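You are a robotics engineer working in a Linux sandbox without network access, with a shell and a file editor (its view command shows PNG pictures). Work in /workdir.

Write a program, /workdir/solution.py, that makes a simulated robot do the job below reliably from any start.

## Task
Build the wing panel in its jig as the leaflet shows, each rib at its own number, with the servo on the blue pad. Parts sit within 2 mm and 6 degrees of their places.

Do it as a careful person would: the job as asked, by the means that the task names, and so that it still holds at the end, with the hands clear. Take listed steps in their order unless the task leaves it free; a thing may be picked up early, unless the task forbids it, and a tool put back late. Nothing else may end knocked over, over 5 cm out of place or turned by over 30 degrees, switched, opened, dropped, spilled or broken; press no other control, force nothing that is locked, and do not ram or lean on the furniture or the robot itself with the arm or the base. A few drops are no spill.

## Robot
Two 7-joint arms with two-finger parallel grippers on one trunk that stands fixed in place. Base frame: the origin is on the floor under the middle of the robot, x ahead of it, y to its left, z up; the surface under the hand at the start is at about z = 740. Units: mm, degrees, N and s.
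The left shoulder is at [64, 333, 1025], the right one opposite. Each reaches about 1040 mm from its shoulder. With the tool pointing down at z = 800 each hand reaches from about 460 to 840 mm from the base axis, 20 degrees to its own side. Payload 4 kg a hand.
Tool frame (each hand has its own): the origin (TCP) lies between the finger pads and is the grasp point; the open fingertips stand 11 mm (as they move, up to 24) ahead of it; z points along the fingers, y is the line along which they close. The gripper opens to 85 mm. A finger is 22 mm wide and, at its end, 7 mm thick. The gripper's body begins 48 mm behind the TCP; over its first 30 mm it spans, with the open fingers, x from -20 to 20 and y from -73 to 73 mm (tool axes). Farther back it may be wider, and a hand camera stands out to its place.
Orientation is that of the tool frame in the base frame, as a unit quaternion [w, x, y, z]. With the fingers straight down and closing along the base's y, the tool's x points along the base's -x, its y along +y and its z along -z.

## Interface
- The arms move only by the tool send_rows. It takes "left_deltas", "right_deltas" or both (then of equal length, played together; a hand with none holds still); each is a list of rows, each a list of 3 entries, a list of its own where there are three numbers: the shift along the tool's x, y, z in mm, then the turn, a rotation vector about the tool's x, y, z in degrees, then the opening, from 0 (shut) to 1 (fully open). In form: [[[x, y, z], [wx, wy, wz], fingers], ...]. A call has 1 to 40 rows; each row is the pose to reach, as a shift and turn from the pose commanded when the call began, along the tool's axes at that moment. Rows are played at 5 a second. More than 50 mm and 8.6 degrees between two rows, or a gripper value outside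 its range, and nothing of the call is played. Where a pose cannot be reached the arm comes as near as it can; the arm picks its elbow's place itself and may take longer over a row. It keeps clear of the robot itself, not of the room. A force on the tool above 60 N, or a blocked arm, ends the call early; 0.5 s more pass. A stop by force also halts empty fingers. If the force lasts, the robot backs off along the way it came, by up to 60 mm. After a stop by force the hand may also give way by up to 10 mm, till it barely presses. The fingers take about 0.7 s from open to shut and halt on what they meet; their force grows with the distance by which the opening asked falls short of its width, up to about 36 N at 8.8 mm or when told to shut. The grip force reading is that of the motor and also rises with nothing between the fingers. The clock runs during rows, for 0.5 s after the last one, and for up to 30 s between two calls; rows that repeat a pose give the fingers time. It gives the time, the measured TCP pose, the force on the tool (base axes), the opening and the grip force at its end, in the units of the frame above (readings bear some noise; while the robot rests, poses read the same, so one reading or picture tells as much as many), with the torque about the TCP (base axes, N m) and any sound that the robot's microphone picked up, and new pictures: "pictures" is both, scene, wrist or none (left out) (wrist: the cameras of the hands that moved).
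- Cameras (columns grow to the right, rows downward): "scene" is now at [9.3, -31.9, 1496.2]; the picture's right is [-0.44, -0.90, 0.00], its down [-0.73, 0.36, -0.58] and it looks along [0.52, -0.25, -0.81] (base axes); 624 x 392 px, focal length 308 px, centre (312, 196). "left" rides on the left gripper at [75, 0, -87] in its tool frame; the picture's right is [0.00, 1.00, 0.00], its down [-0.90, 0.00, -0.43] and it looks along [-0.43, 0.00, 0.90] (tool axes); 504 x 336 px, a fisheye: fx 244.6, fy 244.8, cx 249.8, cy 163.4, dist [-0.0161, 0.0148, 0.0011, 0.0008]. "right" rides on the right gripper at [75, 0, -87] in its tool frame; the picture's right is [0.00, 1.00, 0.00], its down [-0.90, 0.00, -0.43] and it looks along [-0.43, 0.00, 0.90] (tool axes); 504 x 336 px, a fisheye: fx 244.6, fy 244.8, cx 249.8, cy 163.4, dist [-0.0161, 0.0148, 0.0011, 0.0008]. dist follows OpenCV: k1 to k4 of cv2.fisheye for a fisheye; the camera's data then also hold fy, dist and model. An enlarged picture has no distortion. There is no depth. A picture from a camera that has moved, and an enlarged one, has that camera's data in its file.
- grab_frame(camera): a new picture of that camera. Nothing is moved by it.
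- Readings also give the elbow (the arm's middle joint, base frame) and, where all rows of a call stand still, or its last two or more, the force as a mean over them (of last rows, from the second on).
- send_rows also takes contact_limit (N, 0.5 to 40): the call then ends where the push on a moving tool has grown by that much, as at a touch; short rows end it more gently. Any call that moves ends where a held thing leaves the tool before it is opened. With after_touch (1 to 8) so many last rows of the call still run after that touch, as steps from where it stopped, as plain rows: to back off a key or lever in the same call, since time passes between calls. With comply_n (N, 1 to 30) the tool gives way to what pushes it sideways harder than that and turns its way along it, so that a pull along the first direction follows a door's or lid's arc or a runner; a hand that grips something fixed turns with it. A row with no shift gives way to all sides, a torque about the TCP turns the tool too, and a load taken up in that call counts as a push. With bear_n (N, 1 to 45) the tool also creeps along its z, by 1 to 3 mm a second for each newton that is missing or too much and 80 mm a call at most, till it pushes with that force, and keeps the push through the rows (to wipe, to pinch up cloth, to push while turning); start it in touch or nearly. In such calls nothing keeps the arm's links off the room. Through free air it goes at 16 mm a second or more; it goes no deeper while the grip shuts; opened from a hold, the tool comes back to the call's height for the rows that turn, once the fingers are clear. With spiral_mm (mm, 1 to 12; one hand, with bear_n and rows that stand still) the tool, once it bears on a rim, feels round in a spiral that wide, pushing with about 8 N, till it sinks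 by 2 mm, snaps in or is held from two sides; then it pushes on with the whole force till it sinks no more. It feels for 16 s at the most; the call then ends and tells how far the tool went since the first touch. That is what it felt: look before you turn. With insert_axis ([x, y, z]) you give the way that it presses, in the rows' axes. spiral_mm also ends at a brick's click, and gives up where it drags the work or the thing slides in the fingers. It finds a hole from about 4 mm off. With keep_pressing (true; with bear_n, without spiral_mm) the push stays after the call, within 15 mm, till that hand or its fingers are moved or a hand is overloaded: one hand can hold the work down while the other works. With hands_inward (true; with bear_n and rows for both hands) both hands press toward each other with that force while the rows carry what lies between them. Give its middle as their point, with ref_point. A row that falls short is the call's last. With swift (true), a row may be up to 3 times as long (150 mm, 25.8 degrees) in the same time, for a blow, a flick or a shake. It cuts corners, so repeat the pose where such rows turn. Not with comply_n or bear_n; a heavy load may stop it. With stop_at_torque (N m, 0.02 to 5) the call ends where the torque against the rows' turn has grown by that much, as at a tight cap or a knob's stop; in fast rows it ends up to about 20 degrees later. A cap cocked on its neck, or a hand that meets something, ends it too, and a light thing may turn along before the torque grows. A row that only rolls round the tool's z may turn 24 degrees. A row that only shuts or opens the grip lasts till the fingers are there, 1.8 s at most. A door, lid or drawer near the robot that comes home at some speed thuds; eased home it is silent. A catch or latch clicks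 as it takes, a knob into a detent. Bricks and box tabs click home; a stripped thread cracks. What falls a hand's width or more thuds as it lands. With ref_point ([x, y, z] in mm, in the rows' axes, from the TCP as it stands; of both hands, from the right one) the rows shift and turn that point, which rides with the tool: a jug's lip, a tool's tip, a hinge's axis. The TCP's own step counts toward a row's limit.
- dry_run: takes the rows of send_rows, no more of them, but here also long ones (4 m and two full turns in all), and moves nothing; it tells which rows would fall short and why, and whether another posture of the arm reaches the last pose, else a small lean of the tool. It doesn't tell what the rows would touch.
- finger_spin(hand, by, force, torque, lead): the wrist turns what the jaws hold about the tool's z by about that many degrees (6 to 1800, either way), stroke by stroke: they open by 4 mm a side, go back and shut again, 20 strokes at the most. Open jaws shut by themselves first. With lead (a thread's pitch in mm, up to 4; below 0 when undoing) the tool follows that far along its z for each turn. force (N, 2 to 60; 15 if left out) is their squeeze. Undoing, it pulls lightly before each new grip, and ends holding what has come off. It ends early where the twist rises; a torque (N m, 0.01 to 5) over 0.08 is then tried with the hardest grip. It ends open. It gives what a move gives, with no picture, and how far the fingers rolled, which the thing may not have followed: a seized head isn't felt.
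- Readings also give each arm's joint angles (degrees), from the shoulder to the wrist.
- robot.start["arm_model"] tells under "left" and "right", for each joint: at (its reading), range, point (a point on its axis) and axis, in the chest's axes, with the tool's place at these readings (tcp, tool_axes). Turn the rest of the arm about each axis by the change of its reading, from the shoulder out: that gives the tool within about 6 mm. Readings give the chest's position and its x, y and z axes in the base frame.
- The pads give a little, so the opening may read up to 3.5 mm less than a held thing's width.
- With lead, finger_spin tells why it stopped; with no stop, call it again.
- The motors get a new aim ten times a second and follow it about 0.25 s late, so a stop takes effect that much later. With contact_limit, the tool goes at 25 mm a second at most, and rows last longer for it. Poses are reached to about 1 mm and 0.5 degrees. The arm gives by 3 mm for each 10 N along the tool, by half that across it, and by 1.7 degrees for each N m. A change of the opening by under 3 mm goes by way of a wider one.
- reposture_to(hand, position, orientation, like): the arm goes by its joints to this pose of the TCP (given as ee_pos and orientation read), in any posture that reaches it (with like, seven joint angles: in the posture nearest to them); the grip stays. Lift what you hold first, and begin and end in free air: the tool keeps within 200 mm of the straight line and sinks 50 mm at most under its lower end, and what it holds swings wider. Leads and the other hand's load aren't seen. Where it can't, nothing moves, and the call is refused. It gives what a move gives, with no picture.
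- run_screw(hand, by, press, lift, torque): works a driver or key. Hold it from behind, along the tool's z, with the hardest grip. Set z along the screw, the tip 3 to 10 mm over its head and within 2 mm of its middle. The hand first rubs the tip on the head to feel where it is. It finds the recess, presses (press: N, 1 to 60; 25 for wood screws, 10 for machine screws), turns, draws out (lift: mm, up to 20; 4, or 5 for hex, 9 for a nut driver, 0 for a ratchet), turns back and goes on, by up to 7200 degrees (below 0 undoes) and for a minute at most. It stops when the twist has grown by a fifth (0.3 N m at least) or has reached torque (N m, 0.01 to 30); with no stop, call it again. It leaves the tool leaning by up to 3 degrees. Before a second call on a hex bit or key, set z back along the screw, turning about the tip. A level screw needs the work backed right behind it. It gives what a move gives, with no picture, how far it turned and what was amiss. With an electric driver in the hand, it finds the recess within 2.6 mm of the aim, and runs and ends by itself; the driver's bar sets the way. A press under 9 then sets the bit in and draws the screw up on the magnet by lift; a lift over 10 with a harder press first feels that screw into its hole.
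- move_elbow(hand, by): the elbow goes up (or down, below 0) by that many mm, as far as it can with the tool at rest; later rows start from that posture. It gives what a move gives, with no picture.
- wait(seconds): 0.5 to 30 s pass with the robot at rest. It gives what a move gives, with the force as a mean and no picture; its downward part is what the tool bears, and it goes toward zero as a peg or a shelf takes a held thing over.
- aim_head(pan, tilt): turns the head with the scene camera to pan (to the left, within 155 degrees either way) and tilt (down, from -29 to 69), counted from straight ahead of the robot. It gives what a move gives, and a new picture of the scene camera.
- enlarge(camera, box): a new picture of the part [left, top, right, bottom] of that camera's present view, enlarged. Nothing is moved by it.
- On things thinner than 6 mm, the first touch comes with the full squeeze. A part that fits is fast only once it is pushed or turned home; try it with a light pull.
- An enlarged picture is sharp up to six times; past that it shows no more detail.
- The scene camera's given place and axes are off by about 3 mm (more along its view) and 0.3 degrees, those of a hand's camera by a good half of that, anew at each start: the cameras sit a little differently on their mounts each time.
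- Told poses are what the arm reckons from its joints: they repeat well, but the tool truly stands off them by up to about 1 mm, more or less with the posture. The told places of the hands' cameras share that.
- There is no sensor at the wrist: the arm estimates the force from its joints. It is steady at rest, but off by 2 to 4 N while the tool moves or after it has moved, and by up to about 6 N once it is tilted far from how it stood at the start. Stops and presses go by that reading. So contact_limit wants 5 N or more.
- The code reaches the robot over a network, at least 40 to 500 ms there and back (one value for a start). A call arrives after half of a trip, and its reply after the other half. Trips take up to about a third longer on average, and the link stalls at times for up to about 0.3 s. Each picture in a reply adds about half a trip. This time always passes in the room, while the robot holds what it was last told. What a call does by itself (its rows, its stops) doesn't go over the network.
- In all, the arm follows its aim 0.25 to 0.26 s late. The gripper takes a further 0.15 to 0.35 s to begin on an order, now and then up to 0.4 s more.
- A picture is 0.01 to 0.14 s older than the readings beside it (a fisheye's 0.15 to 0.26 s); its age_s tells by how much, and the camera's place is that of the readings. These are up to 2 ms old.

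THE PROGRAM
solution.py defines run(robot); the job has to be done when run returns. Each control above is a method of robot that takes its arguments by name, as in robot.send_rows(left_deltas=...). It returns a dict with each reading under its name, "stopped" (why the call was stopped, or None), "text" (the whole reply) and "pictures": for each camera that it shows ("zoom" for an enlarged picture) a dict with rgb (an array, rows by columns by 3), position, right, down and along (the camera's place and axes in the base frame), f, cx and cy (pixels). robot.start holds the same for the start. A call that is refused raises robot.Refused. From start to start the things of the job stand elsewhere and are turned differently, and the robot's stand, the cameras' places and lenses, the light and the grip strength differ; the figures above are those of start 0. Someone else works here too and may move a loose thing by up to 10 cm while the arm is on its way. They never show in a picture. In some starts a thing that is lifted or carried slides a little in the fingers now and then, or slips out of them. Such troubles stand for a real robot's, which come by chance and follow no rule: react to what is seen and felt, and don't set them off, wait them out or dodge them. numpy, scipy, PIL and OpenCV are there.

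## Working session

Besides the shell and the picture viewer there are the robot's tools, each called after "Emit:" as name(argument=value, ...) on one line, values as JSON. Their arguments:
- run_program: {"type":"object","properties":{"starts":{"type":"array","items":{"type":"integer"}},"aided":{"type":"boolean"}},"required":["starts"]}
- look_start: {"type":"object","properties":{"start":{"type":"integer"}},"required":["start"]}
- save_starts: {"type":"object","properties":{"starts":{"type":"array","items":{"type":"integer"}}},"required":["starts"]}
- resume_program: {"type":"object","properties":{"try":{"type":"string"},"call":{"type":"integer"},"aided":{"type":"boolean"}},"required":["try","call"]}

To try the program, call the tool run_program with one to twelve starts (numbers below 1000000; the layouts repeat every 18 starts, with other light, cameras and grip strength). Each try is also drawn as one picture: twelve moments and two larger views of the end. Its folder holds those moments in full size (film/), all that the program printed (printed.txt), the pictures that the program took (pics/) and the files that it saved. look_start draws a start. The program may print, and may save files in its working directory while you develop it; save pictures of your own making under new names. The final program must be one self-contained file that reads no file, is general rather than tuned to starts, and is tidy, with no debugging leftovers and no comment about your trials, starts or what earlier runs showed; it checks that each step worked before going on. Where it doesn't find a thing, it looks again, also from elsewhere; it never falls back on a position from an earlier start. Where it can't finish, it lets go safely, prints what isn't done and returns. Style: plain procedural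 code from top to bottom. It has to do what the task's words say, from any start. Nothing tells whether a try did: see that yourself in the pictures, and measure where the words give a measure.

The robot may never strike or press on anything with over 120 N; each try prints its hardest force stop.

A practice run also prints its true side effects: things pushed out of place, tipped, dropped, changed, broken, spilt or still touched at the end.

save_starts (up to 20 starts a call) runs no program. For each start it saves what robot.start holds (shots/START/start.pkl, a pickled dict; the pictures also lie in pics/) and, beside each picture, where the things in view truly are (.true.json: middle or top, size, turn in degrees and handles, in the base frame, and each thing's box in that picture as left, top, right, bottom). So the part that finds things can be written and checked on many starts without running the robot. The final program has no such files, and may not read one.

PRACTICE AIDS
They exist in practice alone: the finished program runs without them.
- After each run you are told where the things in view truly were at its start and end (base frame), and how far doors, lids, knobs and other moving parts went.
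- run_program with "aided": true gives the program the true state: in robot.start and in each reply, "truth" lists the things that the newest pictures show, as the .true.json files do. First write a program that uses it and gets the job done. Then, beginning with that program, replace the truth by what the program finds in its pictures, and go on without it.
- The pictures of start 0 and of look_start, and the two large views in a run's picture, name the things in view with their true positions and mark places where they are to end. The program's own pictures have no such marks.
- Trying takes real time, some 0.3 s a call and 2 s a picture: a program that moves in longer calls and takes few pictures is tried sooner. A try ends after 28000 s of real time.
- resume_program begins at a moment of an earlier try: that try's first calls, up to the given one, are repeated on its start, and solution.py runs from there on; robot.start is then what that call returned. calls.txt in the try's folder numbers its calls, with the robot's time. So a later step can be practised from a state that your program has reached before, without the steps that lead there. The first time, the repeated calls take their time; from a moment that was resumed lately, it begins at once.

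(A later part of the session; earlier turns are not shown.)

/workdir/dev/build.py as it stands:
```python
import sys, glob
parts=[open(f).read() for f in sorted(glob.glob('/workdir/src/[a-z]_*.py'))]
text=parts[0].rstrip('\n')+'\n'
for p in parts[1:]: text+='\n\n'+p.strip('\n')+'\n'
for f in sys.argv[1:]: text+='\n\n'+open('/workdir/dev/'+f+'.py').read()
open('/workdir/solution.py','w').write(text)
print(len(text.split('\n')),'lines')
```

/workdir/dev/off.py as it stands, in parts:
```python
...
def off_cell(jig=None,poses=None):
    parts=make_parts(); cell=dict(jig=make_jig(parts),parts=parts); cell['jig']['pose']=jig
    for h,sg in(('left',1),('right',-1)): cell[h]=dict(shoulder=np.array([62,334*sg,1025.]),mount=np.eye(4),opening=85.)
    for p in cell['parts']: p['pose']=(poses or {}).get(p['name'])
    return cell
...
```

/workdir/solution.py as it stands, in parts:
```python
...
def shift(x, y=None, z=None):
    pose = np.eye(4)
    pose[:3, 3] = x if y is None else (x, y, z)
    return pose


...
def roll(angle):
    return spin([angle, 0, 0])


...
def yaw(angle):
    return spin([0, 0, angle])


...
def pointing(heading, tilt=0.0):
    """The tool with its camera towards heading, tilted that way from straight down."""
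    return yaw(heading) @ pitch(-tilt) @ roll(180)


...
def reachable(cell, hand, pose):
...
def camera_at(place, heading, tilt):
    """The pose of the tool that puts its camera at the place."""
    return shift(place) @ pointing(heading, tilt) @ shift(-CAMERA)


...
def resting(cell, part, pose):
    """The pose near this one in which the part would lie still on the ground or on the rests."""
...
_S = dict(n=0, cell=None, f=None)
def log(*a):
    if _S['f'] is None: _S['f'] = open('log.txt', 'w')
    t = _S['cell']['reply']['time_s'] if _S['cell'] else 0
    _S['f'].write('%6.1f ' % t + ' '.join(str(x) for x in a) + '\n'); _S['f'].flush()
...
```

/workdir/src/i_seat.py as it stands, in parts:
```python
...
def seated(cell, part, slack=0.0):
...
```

```bash
cd /workdir; grep -A8 -E 'SHOVE$' runs/025_start87/log.txt | sed 's/  */ /g' | cut -c1-140; grep -E 'SHOVED|SEARCH|grasp|PUTASIDE|SEAT|SETBACK' runs/025_start87/log.txt | sed 's/  */ /g' | cut -c1-140; python3 dev/mkres.py 023_start92 222; python3 dev/build.py tail res
```

```text
1759.2 SHOVE
1759.2 grasp front stringer ('cost 29.2 open 16.0 w 4.0', True, array([-152.1, 6.7, -0. ]), 'h-0 s46')
1761.8 . r 3 [ 24.3 -415. 95.5] h-90 s10 res [ 0.1 0.2 0.2 -0. -0.2 -0.1] F [0.6, 0.4, 0.7] gap 85.2 
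1766.9 . r 22 [-151.8 -450.6 95.9] h74 s1 res [ 0. -0.6 0.6 -0.2 -0. 0.1] F [-0.1, 0.2, -0.4] gap 0.0 
1768.5 . r 5 [-167.9 -453.8 96. ] h89 s0 res [ 0.1 -0.4 0.2 -0. -0.3 0.2] F [-1.1, 0.3, 0.0] gap 0.0 
1769.9 . r 4 [-168. -453.9 21.1] h89 s0 res [-0.1 -0.1 -0.8 0.1 0.1 -0. ] F [-2.7, 0.2, -0.6] gap 0.0 
1773.3 . r 15 [-168.1 -454. -8.9] h89 s0 res [-0.3 -0.2 7.3 0.1 0.1 -0. ] F [-1.2, 1.0, 2.4] gap 0.0 row 14 (right hand): the force on the t
1774.5 . r 3 [-168.4 -454.1 -1.1] h89 s0 res [ 0.1 -0.1 -0.5 0. 0. 0. ] F [-1.1, 1.0, 1.7] gap 0.0 
1779.5 . r 22 [-124.3 -454.6 -1.4] h89 s0 res [ 0.2 0.4 -0.2 0. 0. -0. ] F [-1.0, -0.1, 0.3] gap 0.0 
1759.2 grasp front stringer None
1759.2 grasp front stringer None
1759.2 grasp front stringer ('cost 29.2 open 16.0 w 4.0', True, array([-152.1, 6.7, -0. ]), 'h-0 s46')
1783.3 SHOVED front stringer [ 68.9 -448.6 -25.1] y179.4 p-0.0 r90
1783.3 SETBACK in fetch there is no room for the fingers
1804.5 SEARCH front stringer [ 68.9 -448.6 -25.1] y179.4 p-0.0 r90
1829.5 SEARCHED front stringer True [ 69.7 -449.6 -25. ] y179.4 p-0.0 r0
1844.1 grasp front stringer ('cost 29.0 open 16.0 w 4.0', True, array([-152.1, -0. , 6.6]), 'h-0 s46')
1859.7 SEAT front stringer False False False
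1861.8 SETBACK in check_hold it slipped out of the fingers
1881.7 SEARCH front stringer [ 66.2 -452.8 -4.9] y179.4 p0.1 r-0
1906.5 SEARCHED front stringer True [ 73.2 -446.9 -25. ] y179.3 p-0.0 r0
1920.3 grasp front stringer ('cost 35.0 open 16.0 w 4.0', True, array([-152.1, 0. , 6.6]), 'h-1 s46')
1936.0 SEAT front stringer False False False
1948.7 PUTASIDE front stringer [ 20. -393. -4.] y180.0 p-0.0 r0
1959.6 grasp front stringer ('cost 1.1 open 16.0 w 4.0', False, array([19. , -0. , -3.1]), 'h0 s0')
1989.2 SEAT front stringer True [ 0.62 -0.02 0.37 0.2 -2.21 0.2 ] True
2003.7 grasp rear stringer ('cost 1.6 open 17.1 w 4.0', False, array([-19. , 0. , -3.6]), 'h0 s0')
2039.7 SEAT rear stringer True [-0.26 0.33 0.65 -0.04 -2.68 -0.02] True
1959 lines
```

Emit:
resume_program(try="023_start92", call=535)

```text
start 92: the program ran to its end; ended at 1901 s after 472 calls; force stops 0; side effects: none; picture: runs/026_start92/film.png
truly, at the start (base frame, mm): leading edge strip middle [540.0, -562.0, 765.0], turned -180.0 degrees; dark comb spar middle [540.0, -593.0, 767.0], turned -180.0 degrees; red comb spar middle [540.0, -622.0, 765.0], turned -180.0 degrees; trailing edge strip middle [540.0, -658.0, 763.0], turned -180.0 degrees; carbon spar middle [540.0, -694.0, 763.0], turned -180.0 degrees; spruce stringer middle [569.0, -856.0, 742.0], turned 1.0 degrees; spruce stringer middle [540.0, -752.0, 763.0], turned -180.0 degrees; wing rib middle [622.0, -25.0, 767.0], turned -90.0 degrees; wing rib middle [622.0, 55.0, 767.0], turned -90.0 degrees; wing rib middle [622.0, -65.0, 767.0], turned -90.0 degrees; wing rib middle [622.0, 15.0, 767.0], turned -90.0 degrees; wing rib middle [438.0, 35.0, 767.0], turned -90.0 degrees; wing rib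 middle [438.0, -45.0, 767.0], turned -90.0 degrees; wing rib middle [438.0, 75.0, 767.0], turned -90.0 degrees; wing rib middle [438.0, -85.0, 767.0], turned -90.0 degrees; wing rib middle [438.0, -5.0, 767.0], turned -90.0 degrees
truly, at the end (base frame, mm): leading edge strip middle [473.0, -330.0, 781.0], turned -90.0 degrees; dark comb spar middle [520.0, -330.0, 783.0], turned -90.0 degrees; red comb spar middle [572.0, -329.0, 781.0], turned -90.0 degrees; trailing edge strip middle [635.0, -330.0, 779.0], turned -99.0 degrees; carbon spar middle [520.0, -330.0, 795.0], turned -90.0 degrees; spruce stringer middle [497.0, -330.0, 793.0], turned 90.0 degrees; spruce stringer middle [544.0, -330.0, 795.0], turned -90.0 degrees; wing rib middle [563.0, -177.0, 787.0], turned -90.0 degrees; wing rib middle [560.0, -216.0, 787.0], turned -90.0 degrees; wing rib middle [557.0, -254.0, 787.0], turned -90.0 degrees; wing rib middle [554.0, -291.0, 787.0], turned -90.0 degrees; wing rib middle [551.0, -330.0, 787.0], turned -90.0 degrees; wing rib middle [548.0, -367.0, 787.0], turned -90.0 degrees; wing rib middle [545.0, -405.0, 787.0], turned -90.0 degrees; wing rib middle [542.0, -444.0, 787.0], turned -90.0 degrees; wing rib middle [540.0, -482.0, 787.0], turned -90.0 degrees
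rib 3: there is no room for the fingers
rib 4: it slipped out of the fingers
missing []
```

```bash
cd /workdir; ls -l --time-style=full-iso runs/026_start92/ | grep -E 'v001|v100|v200|log.txt|solution|calls|film.png' ; ls -l --time-style=full-iso runs/025_start87/ | grep -E 'v001|log.txt|solution|calls|film.png'; ls -l --time-style=full-iso dev/res.py; grep -E 'SHOVED|SEARCH|PUTASIDE|SETBACK|TURN' runs/026_start92/log.txt | sed 's/  */ /g' | cut -c1-140; df -h /workdir | tail -1; uptime
```

```text
-rw-r--r-- 1 agent agent   22565 1970-01-01 00:00:00.000000000 +0000 calls.txt
-rw-r--r-- 1 agent agent 1776973 1970-01-01 00:00:00.000000000 +0000 film.png
-rw-r--r-- 1 agent agent   48935 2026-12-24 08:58:07.211073228 +0000 log.txt
-rw-r--r-- 1 agent agent  103776 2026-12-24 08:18:07.492675061 +0000 solution.py
-rw-r--r-- 1 agent agent  513096 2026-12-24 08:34:31.519124078 +0000 v001.pkl
-rw-r--r-- 1 agent agent  513096 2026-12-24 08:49:09.671489516 +0000 v100.pkl
-rw-r--r-- 1 agent agent   28403 1970-01-01 00:00:00.000000000 +0000 calls.txt
-rw-r--r-- 1 agent agent 1203723 1970-01-01 00:00:00.000000000 +0000 film.png
-rw-r--r-- 1 agent agent   24343 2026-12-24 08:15:21.962979470 +0000 log.txt
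-rw-r--r-- 1 agent agent  103739 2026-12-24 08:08:07.572760669 +0000 solution.py
-rw-r--r-- 1 agent agent  513096 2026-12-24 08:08:15.185127665 +0000 v001.pkl
-rw-r--r-- 1 agent agent 6644 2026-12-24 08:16:59.093812218 +0000 dev/res.py
1142.7 SHOVED rib 3 [126.2 213.2 -16.5] y0.6 p0.0 r-90
1142.7 SETBACK in fetch there is no room for the fingers
1161.8 SEARCH rib 3 [126.2 213.2 -16.5] y0.6 p0.0 r-90
1205.2 SEARCHED rib 3 True [125.5 229.3 -16.5] y2.3 p0.0 r-90
1247.8 TURN rib 3
1297.1 TURNED rib 3
1343.8 SETBACK in check_hold it slipped out of the fingers
1361.8 SEARCH rib 4 [101.5 345.1 7.3] y0.2 p0.2 r-0
1394.9 SEARCHED rib 4 True [102. 344.7 0.5] y-0.0 p0.0 r-0
/dev/vda        252G   25G   57G  31% /
 09:00:13 up 17:32,  0 users,  load average: 0.36, 0.12, 0.04
```

```bash
cd /workdir; cat > dev/edg.py <<'EOF'
# ---- development: only the two edge strips, dropped or mistaken on purpose
class _Done(BaseException): pass
_start = int(os.getcwd().split('start')[-1].split('/')[0] or 0)
_RATE.update(edge=1.0, comb=0, rib=0, top=0, servo=0)
_adv2 = advance
def advance(cell, part):
    if part['kind'] != 'edge' or cell['reply']['time_s'] > 1100: raise _Done()
    _adv2(cell, part)
_search2 = search
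def search(cell, part):
    if cell['reply']['time_s'] > 1100: raise _Done()
    return _search2(cell, part)
_survey2 = survey
def survey(cell):
    _survey2(cell)
    ps = cell['parts']; ps[:4] = ps[2:4] + ps[:2]
    ps[:] = [p for p in ps if p['pose'] is not None or p['kind'] == 'edge']
    if _start % 3 < 2:
        p = ps[1 - _start % 3]
        if p['pose'] is not None:
            p.update(pose=resting(cell, p, p['pose'] @ roll(180)), strayed=True, injected=True); log('CORRUPT', p['name'])
_run2 = run
def run(robot):
    try: _run2(robot)
    except _Done: print('done', [seated(_S['cell'], p) for p in _S['cell']['parts'][:2]])
EOF
python3 dev/build.py tail slip edg; python3 -c "import ast;ast.parse(open('/workdir/solution.py').read())"; sed -n '/^def check_section/,/^def seat/p' src/i_seat.py; cat > /tmp/r.py <<'EOF'
exec(open('/workdir/dev/off.py').read())
for J in ((520,-280),(520,-380),(570,-380),(620,-280),(620,-330),(420,-280),(420,-330),(420,-230)):
    cell=off_cell(shift(*J,767)); jig=cell['jig']['pose']
    pose=jig@shift(10,0,130)@yaw(90)
    print(J,reachable(cell,'left',jig@camera_at([30,280,200],-90,65)),[reachable(cell,'right',pose@shift(x,0,20)@pointing(0,t)) for x in (-100,0,100) for t in (-20,0,34)])
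EOF
python3 /tmp/r.py
```

```text
1996 lines
def check_section(cell, part):
    """Show one end of a held edge strip to the left camera, to tell by its section which side is up."""
    pose = cell['jig']['pose'] @ shift(10, 0, 130) @ yaw(90)
    carry(cell, part, pose)
    watch(cell, 0, 20, long=False)
    end, edges = apply(part['last'], [SPAN / 2, 0, 0]), edge_points(part['solids'][0], 0.7)
    stubs, views = dict(part, edges=edges[np.abs(edges[:, 0, 0]) > SPAN / 2 - 8]), [zoom(cell, 'left', cell['watch'], end[None])]
    fits = [fit(stubs, part['last'] @ turn, spread((3, 2, 3), (5, 0.3, 0.3), pose), views, [], pivot=end, tries=150)
            for turn in ANY_SIDE_UP]
    part['grip'] = part['grip'] @ ANY_SIDE_UP[np.argmax([found['share'] for found in fits])]


def seat(cell, part):
(520, -280) True [np.True_, np.True_, np.True_, np.True_, np.True_, np.True_, np.True_, np.True_, np.True_]
(520, -380) True [np.True_, np.True_, np.True_, np.True_, np.True_, np.True_, np.True_, np.True_, np.True_]
(570, -380) True [np.True_, np.True_, np.True_, np.True_, np.True_, np.True_, np.True_, np.True_, np.True_]
(620, -280) True [np.True_, np.True_, np.True_, np.True_, np.True_, np.True_, np.True_, np.True_, np.True_]
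(620, -330) True [np.True_, np.True_, np.True_, np.True_, np.True_, np.True_, np.True_, np.True_, np.True_]
(420, -280) True [np.True_, np.True_, np.True_, np.True_, np.True_, np.True_, np.True_, np.True_, np.True_]
(420, -330) True [np.True_, np.True_, np.True_, np.True_, np.True_, np.True_, np.True_, np.True_, np.True_]
(420, -230) True [np.True_, np.True_, np.True_, np.True_, np.True_, np.True_, np.True_, np.True_, np.True_]
```

Emit:
run_program(starts=[99,100,101,102,103,104,105,106,107,108,109,110])

```text
start 99: the program ran to its end; ended at 1167 s after 477 calls; force stops 0; side effects: none; picture: runs/027_start99/film.png
truly, at the start (base frame, mm): leading edge strip middle [540.0, -512.0, 765.0], turned -180.0 degrees; dark comb spar middle [540.0, -543.0, 767.0], turned -180.0 degrees; red comb spar middle [540.0, -572.0, 765.0], turned -180.0 degrees; trailing edge strip middle [540.0, -608.0, 763.0], turned -180.0 degrees; carbon spar middle [540.0, -644.0, 763.0], turned -180.0 degrees; spruce stringer middle [506.0, -707.0, 751.0], turned -12.0 degrees; spruce stringer middle [537.0, -810.0, 742.0], turned 162.0 degrees; wing rib middle [622.0, 25.0, 767.0], turned -90.0 degrees; wing rib middle [622.0, 105.0, 767.0], turned -90.0 degrees; wing rib middle [622.0, -15.0, 767.0], turned -90.0 degrees; wing rib middle [622.0, 65.0, 767.0], turned -90.0 degrees; wing rib middle [438.0, 85.0, 767.0], turned -90.0 degrees; wing rib middle [438.0, 5.0, 767.0], turned -90.0 degrees; wing rib middle [438.0, 125.0, 767.0], turned -90.0 degrees; wing rib middle [438.0, -35.0, 767.0], turned -90.0 degrees; wing rib middle [438.0, 45.0, 767.0], turned -90.0 degrees
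truly, at the end (base frame, mm): leading edge strip middle [474.0, -280.0, 781.0], turned -90.0 degrees; dark comb spar middle [540.0, -543.0, 767.0], turned -180.0 degrees; red comb spar middle [540.0, -572.0, 765.0], turned -180.0 degrees; trailing edge strip middle [534.0, -282.0, 780.0], turned -101.0 degrees; carbon spar middle [540.0, -644.0, 763.0], turned -180.0 degrees; spruce stringer middle [506.0, -707.0, 751.0], turned -12.0 degrees; spruce stringer middle [537.0, -810.0, 742.0], turned 163.0 degrees; wing rib middle [622.0, 25.0, 767.0], turned -90.0 degrees; wing rib middle [622.0, 105.0, 767.0], turned -90.0 degrees; wing rib middle [622.0, -15.0, 767.0], turned -90.0 degrees; wing rib middle [622.0, 65.0, 767.0], turned -90.0 degrees; wing rib middle [438.0, 85.0, 767.0], turned -90.0 degrees; wing rib middle [438.0, 5.0, 767.0], turned -90.0 degrees; wing rib middle [438.0, 125.0, 767.0], turned -90.0 degrees; wing rib middle [438.0, -35.0, 767.0], turned -90.0 degrees; wing rib middle [438.0, 45.0, 767.0], turned -90.0 degrees
leading edge: it slipped out of the fingers
leading edge: the fingers met something
trailing edge: it slipped out of the fingers
trailing edge: it slipped out of the fingers
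done [True, np.False_]

start 100: the program ran to its end; ended at 1142 s after 510 calls; force stops 0; side effects: none; picture: runs/027_start100/film.png
truly, at the start (base frame, mm): leading edge strip middle [540.0, -512.0, 765.0], turned -180.0 degrees; dark comb spar middle [540.0, -543.0, 767.0], turned -180.0 degrees; red comb spar middle [540.0, -572.0, 765.0], turned -180.0 degrees; trailing edge strip middle [540.0, -608.0, 763.0], turned -180.0 degrees; carbon spar middle [540.0, -644.0, 763.0], turned -180.0 degrees; spruce stringer middle [540.0, -673.0, 763.0], turned -180.0 degrees; spruce stringer middle [579.0, -724.0, 750.0], turned 164.0 degrees; wing rib middle [622.0, 25.0, 767.0], turned -90.0 degrees; wing rib middle [622.0, 105.0, 767.0], turned -90.0 degrees; wing rib middle [622.0, -15.0, 767.0], turned -90.0 degrees; wing rib middle [622.0, 65.0, 767.0], turned -90.0 degrees; wing rib middle [438.0, 85.0, 767.0], turned -90.0 degrees; wing rib middle [438.0, 5.0, 767.0], turned -90.0 degrees; wing rib middle [438.0, 125.0, 767.0], turned -90.0 degrees; wing rib middle [438.0, -35.0, 767.0], turned -90.0 degrees; wing rib middle [438.0, 45.0, 767.0], turned -90.0 degrees
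truly, at the end (base frame, mm): leading edge strip middle [474.0, -279.0, 781.0], turned -90.0 degrees; dark comb spar middle [540.0, -543.0, 767.0], turned -180.0 degrees; red comb spar middle [540.0, -572.0, 765.0], turned -180.0 degrees; trailing edge strip middle [540.0, -608.0, 763.0], turned -180.0 degrees; carbon spar middle [540.0, -644.0, 763.0], turned -180.0 degrees; spruce stringer middle [540.0, -673.0, 763.0], turned -180.0 degrees; spruce stringer middle [578.0, -724.0, 750.0], turned 165.0 degrees; wing rib middle [632.0, 25.0, 767.0], turned -90.0 degrees; wing rib middle [622.0, 105.0, 767.0], turned -90.0 degrees; wing rib middle [633.0, -15.0, 767.0], turned -90.0 degrees; wing rib middle [622.0, 65.0, 767.0], turned -90.0 degrees; wing rib middle [428.0, 85.0, 767.0], turned -90.0 degrees; wing rib middle [438.0, 5.0, 767.0], turned -90.0 degrees; wing rib middle [438.0, 125.0, 767.0], turned -90.0 degrees; wing rib middle [438.0, -35.0, 767.0], turned -90.0 degrees; wing rib middle [438.0, 45.0, 767.0], turned -90.0 degrees
leading edge: it does not show in the fingers
leading edge: the fingers missed it
leading edge: the fingers missed it
leading edge: it has moved
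leading edge: the fingers missed it
leading edge: the fingers missed it
leading edge: the fingers met something
leading edge: the fingers missed it
done [True, np.False_]

start 101: the program ran to its end; ended at 1154 s after 479 calls; force stops 0; side effects: none; picture: runs/027_start101/film.png
truly, at the start (base frame, mm): leading edge strip middle [440.0, -512.0, 765.0], turned -180.0 degrees; dark comb spar middle [440.0, -543.0, 767.0], turned 180.0 degrees; red comb spar middle [440.0, -572.0, 765.0], turned 180.0 degrees; trailing edge strip middle [440.0, -608.0, 763.0], turned -180.0 degrees; carbon spar middle [440.0, -644.0, 763.0], turned 180.0 degrees; spruce stringer middle [442.0, -813.0, 742.0], turned 24.0 degrees; spruce stringer middle [482.0, -823.0, 742.0], turned -155.0 degrees; wing rib middle [522.0, 25.0, 767.0], turned -90.0 degrees; wing rib middle [522.0, 105.0, 767.0], turned -90.0 degrees; wing rib middle [522.0, -15.0, 767.0], turned -90.0 degrees; wing rib middle [522.0, 65.0, 767.0], turned -90.0 degrees; wing rib middle [338.0, 85.0, 767.0], turned -90.0 degrees; wing rib middle [338.0, 5.0, 767.0], turned -90.0 degrees; wing rib middle [338.0, 125.0, 767.0], turned -90.0 degrees; wing rib middle [338.0, -35.0, 767.0], turned -90.0 degrees; wing rib middle [338.0, 45.0, 767.0], turned -90.0 degrees
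truly, at the end (base frame, mm): leading edge strip middle [340.0, -236.0, 752.0], turned 86.0 degrees; dark comb spar middle [440.0, -543.0, 767.0], turned 180.0 degrees; red comb spar middle [440.0, -572.0, 765.0], turned 180.0 degrees; trailing edge strip middle [440.0, -608.0, 763.0], turned 180.0 degrees; carbon spar middle [440.0, -644.0, 763.0], turned 180.0 degrees; spruce stringer middle [442.0, -812.0, 742.0], turned 24.0 degrees; spruce stringer middle [482.0, -823.0, 742.0], turned -155.0 degrees; wing rib middle [522.0, 25.0, 767.0], turned -90.0 degrees; wing rib middle [522.0, 105.0, 767.0], turned -90.0 degrees; wing rib middle [522.0, -15.0, 767.0], turned -90.0 degrees; wing rib middle [522.0, 65.0, 767.0], turned -90.0 degrees; wing rib middle [338.0, 85.0, 767.0], turned -90.0 degrees; wing rib middle [338.0, 5.0, 767.0], turned -90.0 degrees; wing rib middle [338.0, 125.0, 767.0], turned -90.0 degrees; wing rib middle [501.0, -58.0, 777.0], turned -94.0 degrees; wing rib middle [338.0, 45.0, 767.0], turned -90.0 degrees
leading edge: it slipped out of the fingers
leading edge: it slipped out of the fingers
leading edge: it slipped out of the fingers
leading edge: it has moved
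leading edge: there is no room for the fingers
leading edge: the fingers met something
leading edge: the fingers met something
done [False, np.False_]

start 102: the program ran to its end; ended at 1057 s after 639 calls; force stops 0; side effects: none; picture: runs/027_start102/film.png
truly, at the start (base frame, mm): leading edge strip middle [440.0, -562.0, 765.0], turned -180.0 degrees; dark comb spar middle [440.0, -593.0, 767.0], turned 180.0 degrees; red comb spar middle [441.0, -847.0, 744.0], turned 169.0 degrees; trailing edge strip middle [440.0, -658.0, 763.0], turned -180.0 degrees; carbon spar middle [440.0, -694.0, 763.0], turned 180.0 degrees; spruce stringer middle [440.0, -723.0, 763.0], turned 180.0 degrees; spruce stringer middle [440.0, -752.0, 763.0], turned 180.0 degrees; wing rib middle [522.0, -25.0, 767.0], turned -90.0 degrees; wing rib middle [522.0, 55.0, 767.0], turned -90.0 degrees; wing rib middle [522.0, -65.0, 767.0], turned -90.0 degrees; wing rib middle [522.0, 15.0, 767.0], turned -90.0 degrees; wing rib middle [338.0, 35.0, 767.0], turned -90.0 degrees; wing rib middle [338.0, -45.0, 767.0], turned -90.0 degrees; wing rib middle [338.0, 75.0, 767.0], turned -90.0 degrees; wing rib middle [338.0, -85.0, 767.0], turned -90.0 degrees; wing rib middle [338.0, -5.0, 767.0], turned -90.0 degrees
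truly, at the end (base frame, mm): leading edge strip middle [374.0, -330.0, 781.0], turned -90.0 degrees; dark comb spar middle [440.0, -593.0, 767.0], turned 180.0 degrees; red comb spar middle [441.0, -847.0, 744.0], turned 169.0 degrees; trailing edge strip middle [535.0, -330.0, 779.0], turned -99.0 degrees; carbon spar middle [440.0, -694.0, 763.0], turned 180.0 degrees; spruce stringer middle [440.0, -723.0, 763.0], turned 180.0 degrees; spruce stringer middle [440.0, -752.0, 763.0], turned 180.0 degrees; wing rib middle [522.0, -25.0, 767.0], turned -90.0 degrees; wing rib middle [522.0, 55.0, 767.0], turned -90.0 degrees; wing rib middle [522.0, -65.0, 767.0], turned -90.0 degrees; wing rib middle [522.0, 15.0, 767.0], turned -90.0 degrees; wing rib middle [338.0, 35.0, 767.0], turned -90.0 degrees; wing rib middle [338.0, -45.0, 767.0], turned -90.0 degrees; wing rib middle [338.0, 75.0, 767.0], turned -90.0 degrees; wing rib middle [338.0, -85.0, 767.0], turned -90.0 degrees; framed wing servo middle [299.0, -181.0, 755.0], turned -132.0 degrees
leading edge: it slipped out of the fingers
trailing edge: it does not go in
trailing edge: it does not go in
done [True, True]

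start 103: the program ran to its end; ended at 1172 s after 587 calls; force stops 0; side effects: none; picture: runs/027_start103/film.png
truly, at the start (base frame, mm): leading edge strip middle [540.0, -612.0, 765.0], turned -180.0 degrees; dark comb spar middle [540.0, -643.0, 767.0], turned -180.0 degrees; red comb spar middle [540.0, -672.0, 765.0], turned -180.0 degrees; trailing edge strip middle [540.0, -708.0, 763.0], turned -180.0 degrees; carbon spar middle [540.0, -744.0, 763.0], turned -180.0 degrees; spruce stringer middle [540.0, -773.0, 763.0], turned -180.0 degrees; spruce stringer middle [574.0, -880.0, 742.0], turned 4.0 degrees; wing rib middle [622.0, -75.0, 767.0], turned -90.0 degrees; wing rib middle [622.0, 5.0, 767.0], turned -90.0 degrees; wing rib middle [622.0, -115.0, 767.0], turned -90.0 degrees; wing rib middle [622.0, -35.0, 767.0], turned -90.0 degrees; wing rib middle [438.0, -15.0, 767.0], turned -90.0 degrees; wing rib middle [438.0, -95.0, 767.0], turned -90.0 degrees; wing rib middle [438.0, 25.0, 767.0], turned -90.0 degrees; wing rib middle [438.0, -135.0, 767.0], turned -90.0 degrees; wing rib middle [438.0, -55.0, 767.0], turned -90.0 degrees
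truly, at the end (base frame, mm): leading edge strip middle [474.0, -380.0, 781.0], turned -90.0 degrees; dark comb spar middle [540.0, -643.0, 767.0], turned -180.0 degrees; red comb spar middle [540.0, -672.0, 765.0], turned -180.0 degrees; trailing edge strip middle [536.0, -708.0, 762.0], turned -180.0 degrees; carbon spar middle [540.0, -744.0, 763.0], turned -180.0 degrees; spruce stringer middle [540.0, -773.0, 763.0], turned -180.0 degrees; spruce stringer middle [574.0, -880.0, 742.0], turned 4.0 degrees; wing rib middle [622.0, -75.0, 767.0], turned -90.0 degrees; wing rib middle [622.0, 5.0, 767.0], turned -90.0 degrees; wing rib middle [622.0, -115.0, 767.0], turned -90.0 degrees; wing rib middle [622.0, -35.0, 767.0], turned -90.0 degrees; wing rib middle [438.0, -15.0, 767.0], turned -90.0 degrees; wing rib middle [438.0, -95.0, 767.0], turned -90.0 degrees; wing rib middle [438.0, 25.0, 767.0], turned -90.0 degrees; wing rib middle [438.0, -135.0, 767.0], turned -90.0 degrees; wing rib middle [438.0, -55.0, 767.0], turned -90.0 degrees
leading edge: there is no room for the fingers
trailing edge: it slipped out of the fingers
trailing edge: it does not go in
done [True, np.False_]

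start 104: the program ran to its end; ended at 1108 s after 395 calls; force stops 0; side effects: none; picture: runs/027_start104/film.png
truly, at the start (base frame, mm): leading edge strip middle [440.0, -462.0, 765.0], turned -180.0 degrees; dark comb spar middle [486.0, -718.0, 747.0], turned -6.0 degrees; red comb spar middle [440.0, -522.0, 765.0], turned 180.0 degrees; trailing edge strip middle [440.0, -558.0, 763.0], turned -180.0 degrees; carbon spar middle [440.0, -594.0, 763.0], turned 180.0 degrees; spruce stringer middle [440.0, -623.0, 763.0], turned 180.0 degrees; spruce stringer middle [440.0, -652.0, 763.0], turned 180.0 degrees; wing rib middle [522.0, 75.0, 767.0], turned -90.0 degrees; wing rib middle [522.0, 155.0, 767.0], turned -90.0 degrees; wing rib middle [522.0, 35.0, 767.0], turned -90.0 degrees; wing rib middle [522.0, 115.0, 767.0], turned -90.0 degrees; wing rib middle [338.0, 135.0, 767.0], turned -90.0 degrees; wing rib middle [338.0, 55.0, 767.0], turned -90.0 degrees; wing rib middle [338.0, 175.0, 767.0], turned -90.0 degrees; wing rib middle [338.0, 15.0, 767.0], turned -90.0 degrees; wing rib middle [338.0, 95.0, 767.0], turned -90.0 degrees
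truly, at the end (base frame, mm): leading edge strip middle [380.0, -286.0, 770.0], turned -113.0 degrees; dark comb spar middle [486.0, -718.0, 747.0], turned -6.0 degrees; red comb spar middle [440.0, -522.0, 765.0], turned 180.0 degrees; trailing edge strip middle [440.0, -558.0, 763.0], turned 180.0 degrees; carbon spar middle [440.0, -594.0, 763.0], turned 180.0 degrees; spruce stringer middle [440.0, -623.0, 763.0], turned 180.0 degrees; spruce stringer middle [440.0, -652.0, 763.0], turned 180.0 degrees; wing rib middle [522.0, 75.0, 767.0], turned -90.0 degrees; wing rib middle [522.0, 155.0, 767.0], turned -90.0 degrees; wing rib middle [522.0, 35.0, 767.0], turned -90.0 degrees; wing rib middle [522.0, 115.0, 767.0], turned -90.0 degrees; wing rib middle [338.0, 135.0, 767.0], turned -90.0 degrees; wing rib middle [338.0, 55.0, 767.0], turned -90.0 degrees; wing rib middle [338.0, 175.0, 767.0], turned -90.0 degrees; wing rib middle [338.0, 15.0, 767.0], turned -90.0 degrees; wing rib middle [338.0, 95.0, 767.0], turned -90.0 degrees
leading edge: it slipped out of the fingers
leading edge: it has moved
leading edge: it has moved
leading edge: it has moved
leading edge: it has moved
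leading edge: it has moved
leading edge: it has moved
leading edge: it has moved
done [False, np.False_]

start 105: the program ran to its end; ended at 1162 s after 519 calls; force stops 0; side effects: none; picture: runs/027_start105/film.png
truly, at the start (base frame, mm): leading edge strip middle [640.0, -562.0, 765.0], turned -180.0 degrees; dark comb spar middle [640.0, -593.0, 767.0], turned -180.0 degrees; red comb spar middle [640.0, -622.0, 765.0], turned -180.0 degrees; trailing edge strip middle [640.0, -658.0, 763.0], turned -180.0 degrees; carbon spar middle [640.0, -694.0, 763.0], turned -180.0 degrees; spruce stringer middle [648.0, -808.0, 742.0], turned -7.0 degrees; spruce stringer middle [640.0, -752.0, 763.0], turned -180.0 degrees; wing rib middle [722.0, -25.0, 767.0], turned -90.0 degrees; wing rib middle [722.0, 55.0, 767.0], turned -90.0 degrees; wing rib middle [722.0, -65.0, 767.0], turned -90.0 degrees; wing rib middle [722.0, 15.0, 767.0], turned -90.0 degrees; wing rib middle [538.0, 35.0, 767.0], turned -90.0 degrees; wing rib middle [538.0, -45.0, 767.0], turned -90.0 degrees; wing rib middle [538.0, 75.0, 767.0], turned -90.0 degrees; wing rib middle [538.0, -85.0, 767.0], turned -90.0 degrees; wing rib middle [538.0, -5.0, 767.0], turned -90.0 degrees
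truly, at the end (base frame, mm): leading edge strip middle [574.0, -330.0, 781.0], turned -90.0 degrees; dark comb spar middle [640.0, -593.0, 767.0], turned -180.0 degrees; red comb spar middle [640.0, -622.0, 765.0], turned -180.0 degrees; trailing edge strip middle [640.0, -658.0, 763.0], turned -180.0 degrees; carbon spar middle [640.0, -694.0, 763.0], turned -180.0 degrees; spruce stringer middle [647.0, -810.0, 742.0], turned -6.0 degrees; spruce stringer middle [640.0, -752.0, 763.0], turned -180.0 degrees; wing rib middle [722.0, -25.0, 767.0], turned -90.0 degrees; wing rib middle [722.0, 55.0, 767.0], turned -90.0 degrees; wing rib middle [722.0, -65.0, 767.0], turned -90.0 degrees; wing rib middle [722.0, 15.0, 767.0], turned -90.0 degrees; wing rib middle [538.0, 35.0, 767.0], turned -90.0 degrees; wing rib middle [538.0, -45.0, 767.0], turned -90.0 degrees; wing rib middle [538.0, 75.0, 767.0], turned -90.0 degrees; wing rib middle [538.0, -85.0, 767.0], turned -90.0 degrees; framed wing servo middle [490.0, -230.0, 763.0], turned 0.0 degrees
leading edge: it slipped out of the fingers
leading edge: it has moved
leading edge: the fingers met something
leading edge: it does not show in the fingers
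leading edge: there is no room to lay it down
leading edge: the fingers missed it
leading edge: the fingers missed it
leading edge: it slipped out of the fingers
done [True, np.False_]

start 106: the program ran to its end; ended at 1147 s after 560 calls; force stops 0; side effects: none; picture: runs/027_start106/film.png
truly, at the start (base frame, mm): leading edge strip middle [540.0, -512.0, 765.0], turned -180.0 degrees; dark comb spar middle [633.0, -757.0, 747.0], turned 15.0 degrees; red comb spar middle [540.0, -572.0, 765.0], turned 180.0 degrees; trailing edge strip middle [540.0, -608.0, 763.0], turned -180.0 degrees; carbon spar middle [540.0, -644.0, 763.0], turned 180.0 degrees; spruce stringer middle [540.0, -673.0, 763.0], turned 180.0 degrees; spruce stringer middle [540.0, -702.0, 763.0], turned 180.0 degrees; wing rib middle [622.0, 25.0, 767.0], turned -90.0 degrees; wing rib middle [622.0, 105.0, 767.0], turned -90.0 degrees; wing rib middle [622.0, -15.0, 767.0], turned -90.0 degrees; wing rib middle [622.0, 65.0, 767.0], turned -90.0 degrees; wing rib middle [438.0, 85.0, 767.0], turned -90.0 degrees; wing rib middle [438.0, 5.0, 767.0], turned -90.0 degrees; wing rib middle [438.0, 125.0, 767.0], turned -90.0 degrees; wing rib middle [438.0, -35.0, 767.0], turned -90.0 degrees; wing rib middle [438.0, 45.0, 767.0], turned -90.0 degrees
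truly, at the end (base frame, mm): leading edge strip middle [473.0, -280.0, 781.0], turned -90.0 degrees; dark comb spar middle [633.0, -757.0, 747.0], turned 15.0 degrees; red comb spar middle [540.0, -572.0, 765.0], turned -180.0 degrees; trailing edge strip middle [539.0, -608.0, 763.0], turned 180.0 degrees; carbon spar middle [540.0, -644.0, 763.0], turned -180.0 degrees; spruce stringer middle [540.0, -673.0, 763.0], turned -180.0 degrees; spruce stringer middle [540.0, -702.0, 763.0], turned -180.0 degrees; wing rib middle [622.0, 25.0, 767.0], turned -90.0 degrees; wing rib middle [622.0, 105.0, 767.0], turned -90.0 degrees; wing rib middle [622.0, -15.0, 767.0], turned -90.0 degrees; wing rib middle [622.0, 65.0, 767.0], turned -90.0 degrees; wing rib middle [438.0, 85.0, 767.0], turned -90.0 degrees; wing rib middle [438.0, 5.0, 767.0], turned -90.0 degrees; wing rib middle [438.0, 125.0, 767.0], turned -90.0 degrees; wing rib middle [438.0, -35.0, 767.0], turned -90.0 degrees; wing rib middle [438.0, 45.0, 767.0], turned -90.0 degrees
leading edge: it does not show in the fingers
trailing edge: it slipped out of the fingers
done [True, np.False_]

start 107: the program ran to its end; ended at 1143 s after 547 calls; force stops 0; side effects: none; picture: runs/027_start107/film.png
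truly, at the start (base frame, mm): leading edge strip middle [540.0, -512.0, 765.0], turned -180.0 degrees; dark comb spar middle [540.0, -543.0, 767.0], turned 180.0 degrees; red comb spar middle [540.0, -572.0, 765.0], turned 180.0 degrees; trailing edge strip middle [540.0, -608.0, 763.0], turned -180.0 degrees; carbon spar middle [631.0, -669.0, 751.0], turned 10.0 degrees; spruce stringer middle [543.0, -821.0, 742.0], turned -22.0 degrees; spruce stringer middle [540.0, -702.0, 763.0], turned 180.0 degrees; wing rib middle [622.0, 25.0, 767.0], turned -90.0 degrees; wing rib middle [622.0, 105.0, 767.0], turned -90.0 degrees; wing rib middle [622.0, -15.0, 767.0], turned -90.0 degrees; wing rib middle [622.0, 65.0, 767.0], turned -90.0 degrees; wing rib middle [438.0, 85.0, 767.0], turned -90.0 degrees; wing rib middle [438.0, 5.0, 767.0], turned -90.0 degrees; wing rib middle [438.0, 125.0, 767.0], turned -90.0 degrees; wing rib middle [438.0, -35.0, 767.0], turned -90.0 degrees; wing rib middle [438.0, 45.0, 767.0], turned -90.0 degrees
truly, at the end (base frame, mm): leading edge strip middle [474.0, -280.0, 781.0], turned -90.0 degrees; dark comb spar middle [540.0, -543.0, 767.0], turned -180.0 degrees; red comb spar middle [540.0, -572.0, 765.0], turned -180.0 degrees; trailing edge strip middle [540.0, -608.0, 763.0], turned -180.0 degrees; carbon spar middle [631.0, -669.0, 751.0], turned 10.0 degrees; spruce stringer middle [543.0, -821.0, 742.0], turned -22.0 degrees; spruce stringer middle [540.0, -702.0, 763.0], turned -180.0 degrees; wing rib middle [622.0, 25.0, 767.0], turned -90.0 degrees; wing rib middle [622.0, 105.0, 767.0], turned -90.0 degrees; wing rib middle [622.0, -15.0, 767.0], turned -90.0 degrees; wing rib middle [622.0, 65.0, 767.0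], turned -90.0 degrees; wing rib middle [438.0, 85.0, 767.0], turned -90.0 degrees; wing rib middle [438.0, 5.0, 767.0], turned -90.0 degrees; wing rib middle [438.0, 125.0, 767.0], turned -90.0 degrees; wing rib middle [438.0, -35.0, 767.0], turned -90.0 degrees; wing rib middle [438.0, 45.0, 767.0], turned -90.0 degrees
leading edge: it slipped out of the fingers
trailing edge: it slipped out of the fingers
done [True, np.False_]

start 108: the program ran to its end; ended at 1123 s after 598 calls; force stops 0; side effects: none; picture: runs/027_start108/film.png
truly, at the start (base frame, mm): leading edge strip middle [540.0, -512.0, 765.0], turned -180.0 degrees; dark comb spar middle [540.0, -543.0, 767.0], turned 180.0 degrees; red comb spar middle [540.0, -572.0, 765.0], turned 180.0 degrees; trailing edge strip middle [540.0, -608.0, 763.0], turned -180.0 degrees; carbon spar middle [540.0, -644.0, 763.0], turned 180.0 degrees; spruce stringer middle [540.0, -673.0, 763.0], turned 180.0 degrees; spruce stringer middle [540.0, -702.0, 763.0], turned 180.0 degrees; wing rib middle [622.0, 25.0, 767.0], turned -90.0 degrees; wing rib middle [622.0, 105.0, 767.0], turned -90.0 degrees; wing rib middle [622.0, -15.0, 767.0], turned -90.0 degrees; wing rib middle [622.0, 65.0, 767.0], turned -90.0 degrees; wing rib middle [438.0, 85.0, 767.0], turned -90.0 degrees; wing rib middle [438.0, 5.0, 767.0], turned -90.0 degrees; wing rib middle [438.0, 125.0, 767.0], turned -90.0 degrees; wing rib middle [438.0, -35.0, 767.0], turned -90.0 degrees; wing rib middle [438.0, 45.0, 767.0], turned -90.0 degrees
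truly, at the end (base frame, mm): leading edge strip middle [474.0, -280.0, 781.0], turned -90.0 degrees; dark comb spar middle [540.0, -543.0, 767.0], turned -180.0 degrees; red comb spar middle [540.0, -572.0, 765.0], turned -180.0 degrees; trailing edge strip middle [543.0, -607.0, 765.0], turned 179.0 degrees; carbon spar middle [540.0, -644.0, 763.0], turned -180.0 degrees; spruce stringer middle [540.0, -673.0, 763.0], turned -180.0 degrees; spruce stringer middle [540.0, -702.0, 763.0], turned -180.0 degrees; wing rib middle [622.0, 25.0, 767.0], turned -90.0 degrees; wing rib middle [622.0, 105.0, 767.0], turned -90.0 degrees; wing rib middle [622.0, -15.0, 767.0], turned -90.0 degrees; wing rib middle [622.0, 65.0, 767.0], turned -90.0 degrees; wing rib middle [438.0, 85.0, 767.0], turned -90.0 degrees; wing rib middle [438.0, 5.0, 767.0], turned -90.0 degrees; wing rib middle [438.0, 125.0, 767.0], turned -90.0 degrees; wing rib middle [438.0, -35.0, 767.0], turned -90.0 degrees; wing rib middle [438.0, 45.0, 767.0], turned -90.0 degrees
leading edge: it slipped out of the fingers
leading edge: the fingers missed it
leading edge: the fingers missed it
leading edge: the fingers missed it
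leading edge: it does not show in the fingers
trailing edge: it does not go in
done [True, np.False_]

start 109: the program ran to its end; ended at 1108 s after 489 calls; force stops 2, the hardest at 60 N; side effects: none; picture: runs/027_start109/film.png
truly, at the start (base frame, mm): leading edge strip middle [540.0, -562.0, 765.0], turned -180.0 degrees; dark comb spar middle [344.0, -495.0, 747.0], turned 89.0 degrees; red comb spar middle [540.0, -622.0, 765.0], turned -180.0 degrees; trailing edge strip middle [540.0, -658.0, 763.0], turned -180.0 degrees; carbon spar middle [503.0, -696.0, 751.0], turned 5.0 degrees; spruce stringer middle [650.0, -827.0, 742.0], turned 178.0 degrees; spruce stringer middle [540.0, -752.0, 763.0], turned -180.0 degrees; wing rib middle [622.0, -25.0, 767.0], turned -90.0 degrees; wing rib middle [622.0, 55.0, 767.0], turned -90.0 degrees; wing rib middle [622.0, -65.0, 767.0], turned -90.0 degrees; wing rib middle [622.0, 15.0, 767.0], turned -90.0 degrees; wing rib middle [438.0, 35.0, 767.0], turned -90.0 degrees; wing rib middle [438.0, -45.0, 767.0], turned -90.0 degrees; wing rib middle [438.0, 75.0, 767.0], turned -90.0 degrees; wing rib middle [438.0, -85.0, 767.0], turned -90.0 degrees; wing rib middle [438.0, -5.0, 767.0], turned -90.0 degrees
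truly, at the end (base frame, mm): leading edge strip middle [476.0, -332.0, 781.0], turned -90.0 degrees; dark comb spar middle [344.0, -495.0, 747.0], turned 89.0 degrees; red comb spar middle [540.0, -622.0, 765.0], turned -180.0 degrees; trailing edge strip middle [601.0, -445.0, 769.0], turned -133.0 degrees; carbon spar middle [503.0, -696.0, 751.0], turned 5.0 degrees; spruce stringer middle [650.0, -827.0, 742.0], turned 178.0 degrees; spruce stringer middle [540.0, -752.0, 763.0], turned -180.0 degrees; wing rib middle [622.0, -25.0, 767.0], turned -90.0 degrees; wing rib middle [622.0, 55.0, 767.0], turned -90.0 degrees; wing rib middle [622.0, -65.0, 767.0], turned -90.0 degrees; wing rib middle [622.0, 15.0, 767.0], turned -90.0 degrees; wing rib middle [438.0, 35.0, 767.0], turned -90.0 degrees; wing rib middle [438.0, -45.0, 767.0], turned -90.0 degrees; wing rib middle [438.0, 75.0, 767.0], turned -90.0 degrees; wing rib middle [438.0, -85.0, 767.0], turned -90.0 degrees; wing rib middle [438.0, -5.0, 767.0], turned -90.0 degrees
trailing edge: it slipped out of the fingers
trailing edge: the fingers missed it
trailing edge: the fingers missed it
trailing edge: it has moved
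trailing edge: it has moved
trailing edge: the fingers missed it
trailing edge: the fingers missed it
trailing edge: the fingers missed it
done [True, np.False_]

start 110: the program ran to its end; ended at 1146 s after 567 calls; force stops 0; side effects: none; picture: runs/027_start110/film.png
truly, at the start (base frame, mm): leading edge strip middle [540.0, -562.0, 765.0], turned -180.0 degrees; dark comb spar middle [540.0, -593.0, 767.0], turned 180.0 degrees; red comb spar middle [540.0, -622.0, 765.0], turned 180.0 degrees; trailing edge strip middle [540.0, -658.0, 763.0], turned -180.0 degrees; carbon spar middle [540.0, -694.0, 763.0], turned 180.0 degrees; spruce stringer middle [568.0, -856.0, 742.0], turned 1.0 degrees; spruce stringer middle [540.0, -752.0, 763.0], turned 180.0 degrees; wing rib middle [622.0, -25.0, 767.0], turned -90.0 degrees; wing rib middle [622.0, 55.0, 767.0], turned -90.0 degrees; wing rib middle [622.0, -65.0, 767.0], turned -90.0 degrees; wing rib middle [622.0, 15.0, 767.0], turned -90.0 degrees; wing rib middle [438.0, 35.0, 767.0], turned -90.0 degrees; wing rib middle [438.0, -45.0, 767.0], turned -90.0 degrees; wing rib middle [438.0, 75.0, 767.0], turned -90.0 degrees; wing rib middle [438.0, -85.0, 767.0], turned -90.0 degrees; wing rib middle [438.0, -5.0, 767.0], turned -90.0 degrees
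truly, at the end (base frame, mm): leading edge strip middle [474.0, -330.0, 781.0], turned -90.0 degrees; dark comb spar middle [540.0, -593.0, 767.0], turned -180.0 degrees; red comb spar middle [540.0, -622.0, 765.0], turned -180.0 degrees; trailing edge strip middle [500.0, -659.0, 763.0], turned 180.0 degrees; carbon spar middle [540.0, -694.0, 763.0], turned -180.0 degrees; spruce stringer middle [568.0, -856.0, 742.0], turned 1.0 degrees; spruce stringer middle [540.0, -752.0, 763.0], turned -180.0 degrees; wing rib middle [622.0, -25.0, 767.0], turned -90.0 degrees; wing rib middle [622.0, 55.0, 767.0], turned -90.0 degrees; wing rib middle [622.0, -65.0, 767.0], turned -90.0 degrees; wing rib middle [622.0, 15.0, 767.0], turned -90.0 degrees; wing rib middle [438.0, 35.0, 767.0], turned -90.0 degrees; wing rib middle [438.0, -45.0, 767.0], turned -90.0 degrees; wing rib middle [438.0, 75.0, 767.0], turned -90.0 degrees; wing rib middle [438.0, -85.0, 767.0], turned -90.0 degrees; wing rib middle [438.0, -5.0, 767.0], turned -90.0 degrees
leading edge: it slipped out of the fingers
trailing edge: it slipped out of the fingers
trailing edge: it does not go in
done [True, np.False_]
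```

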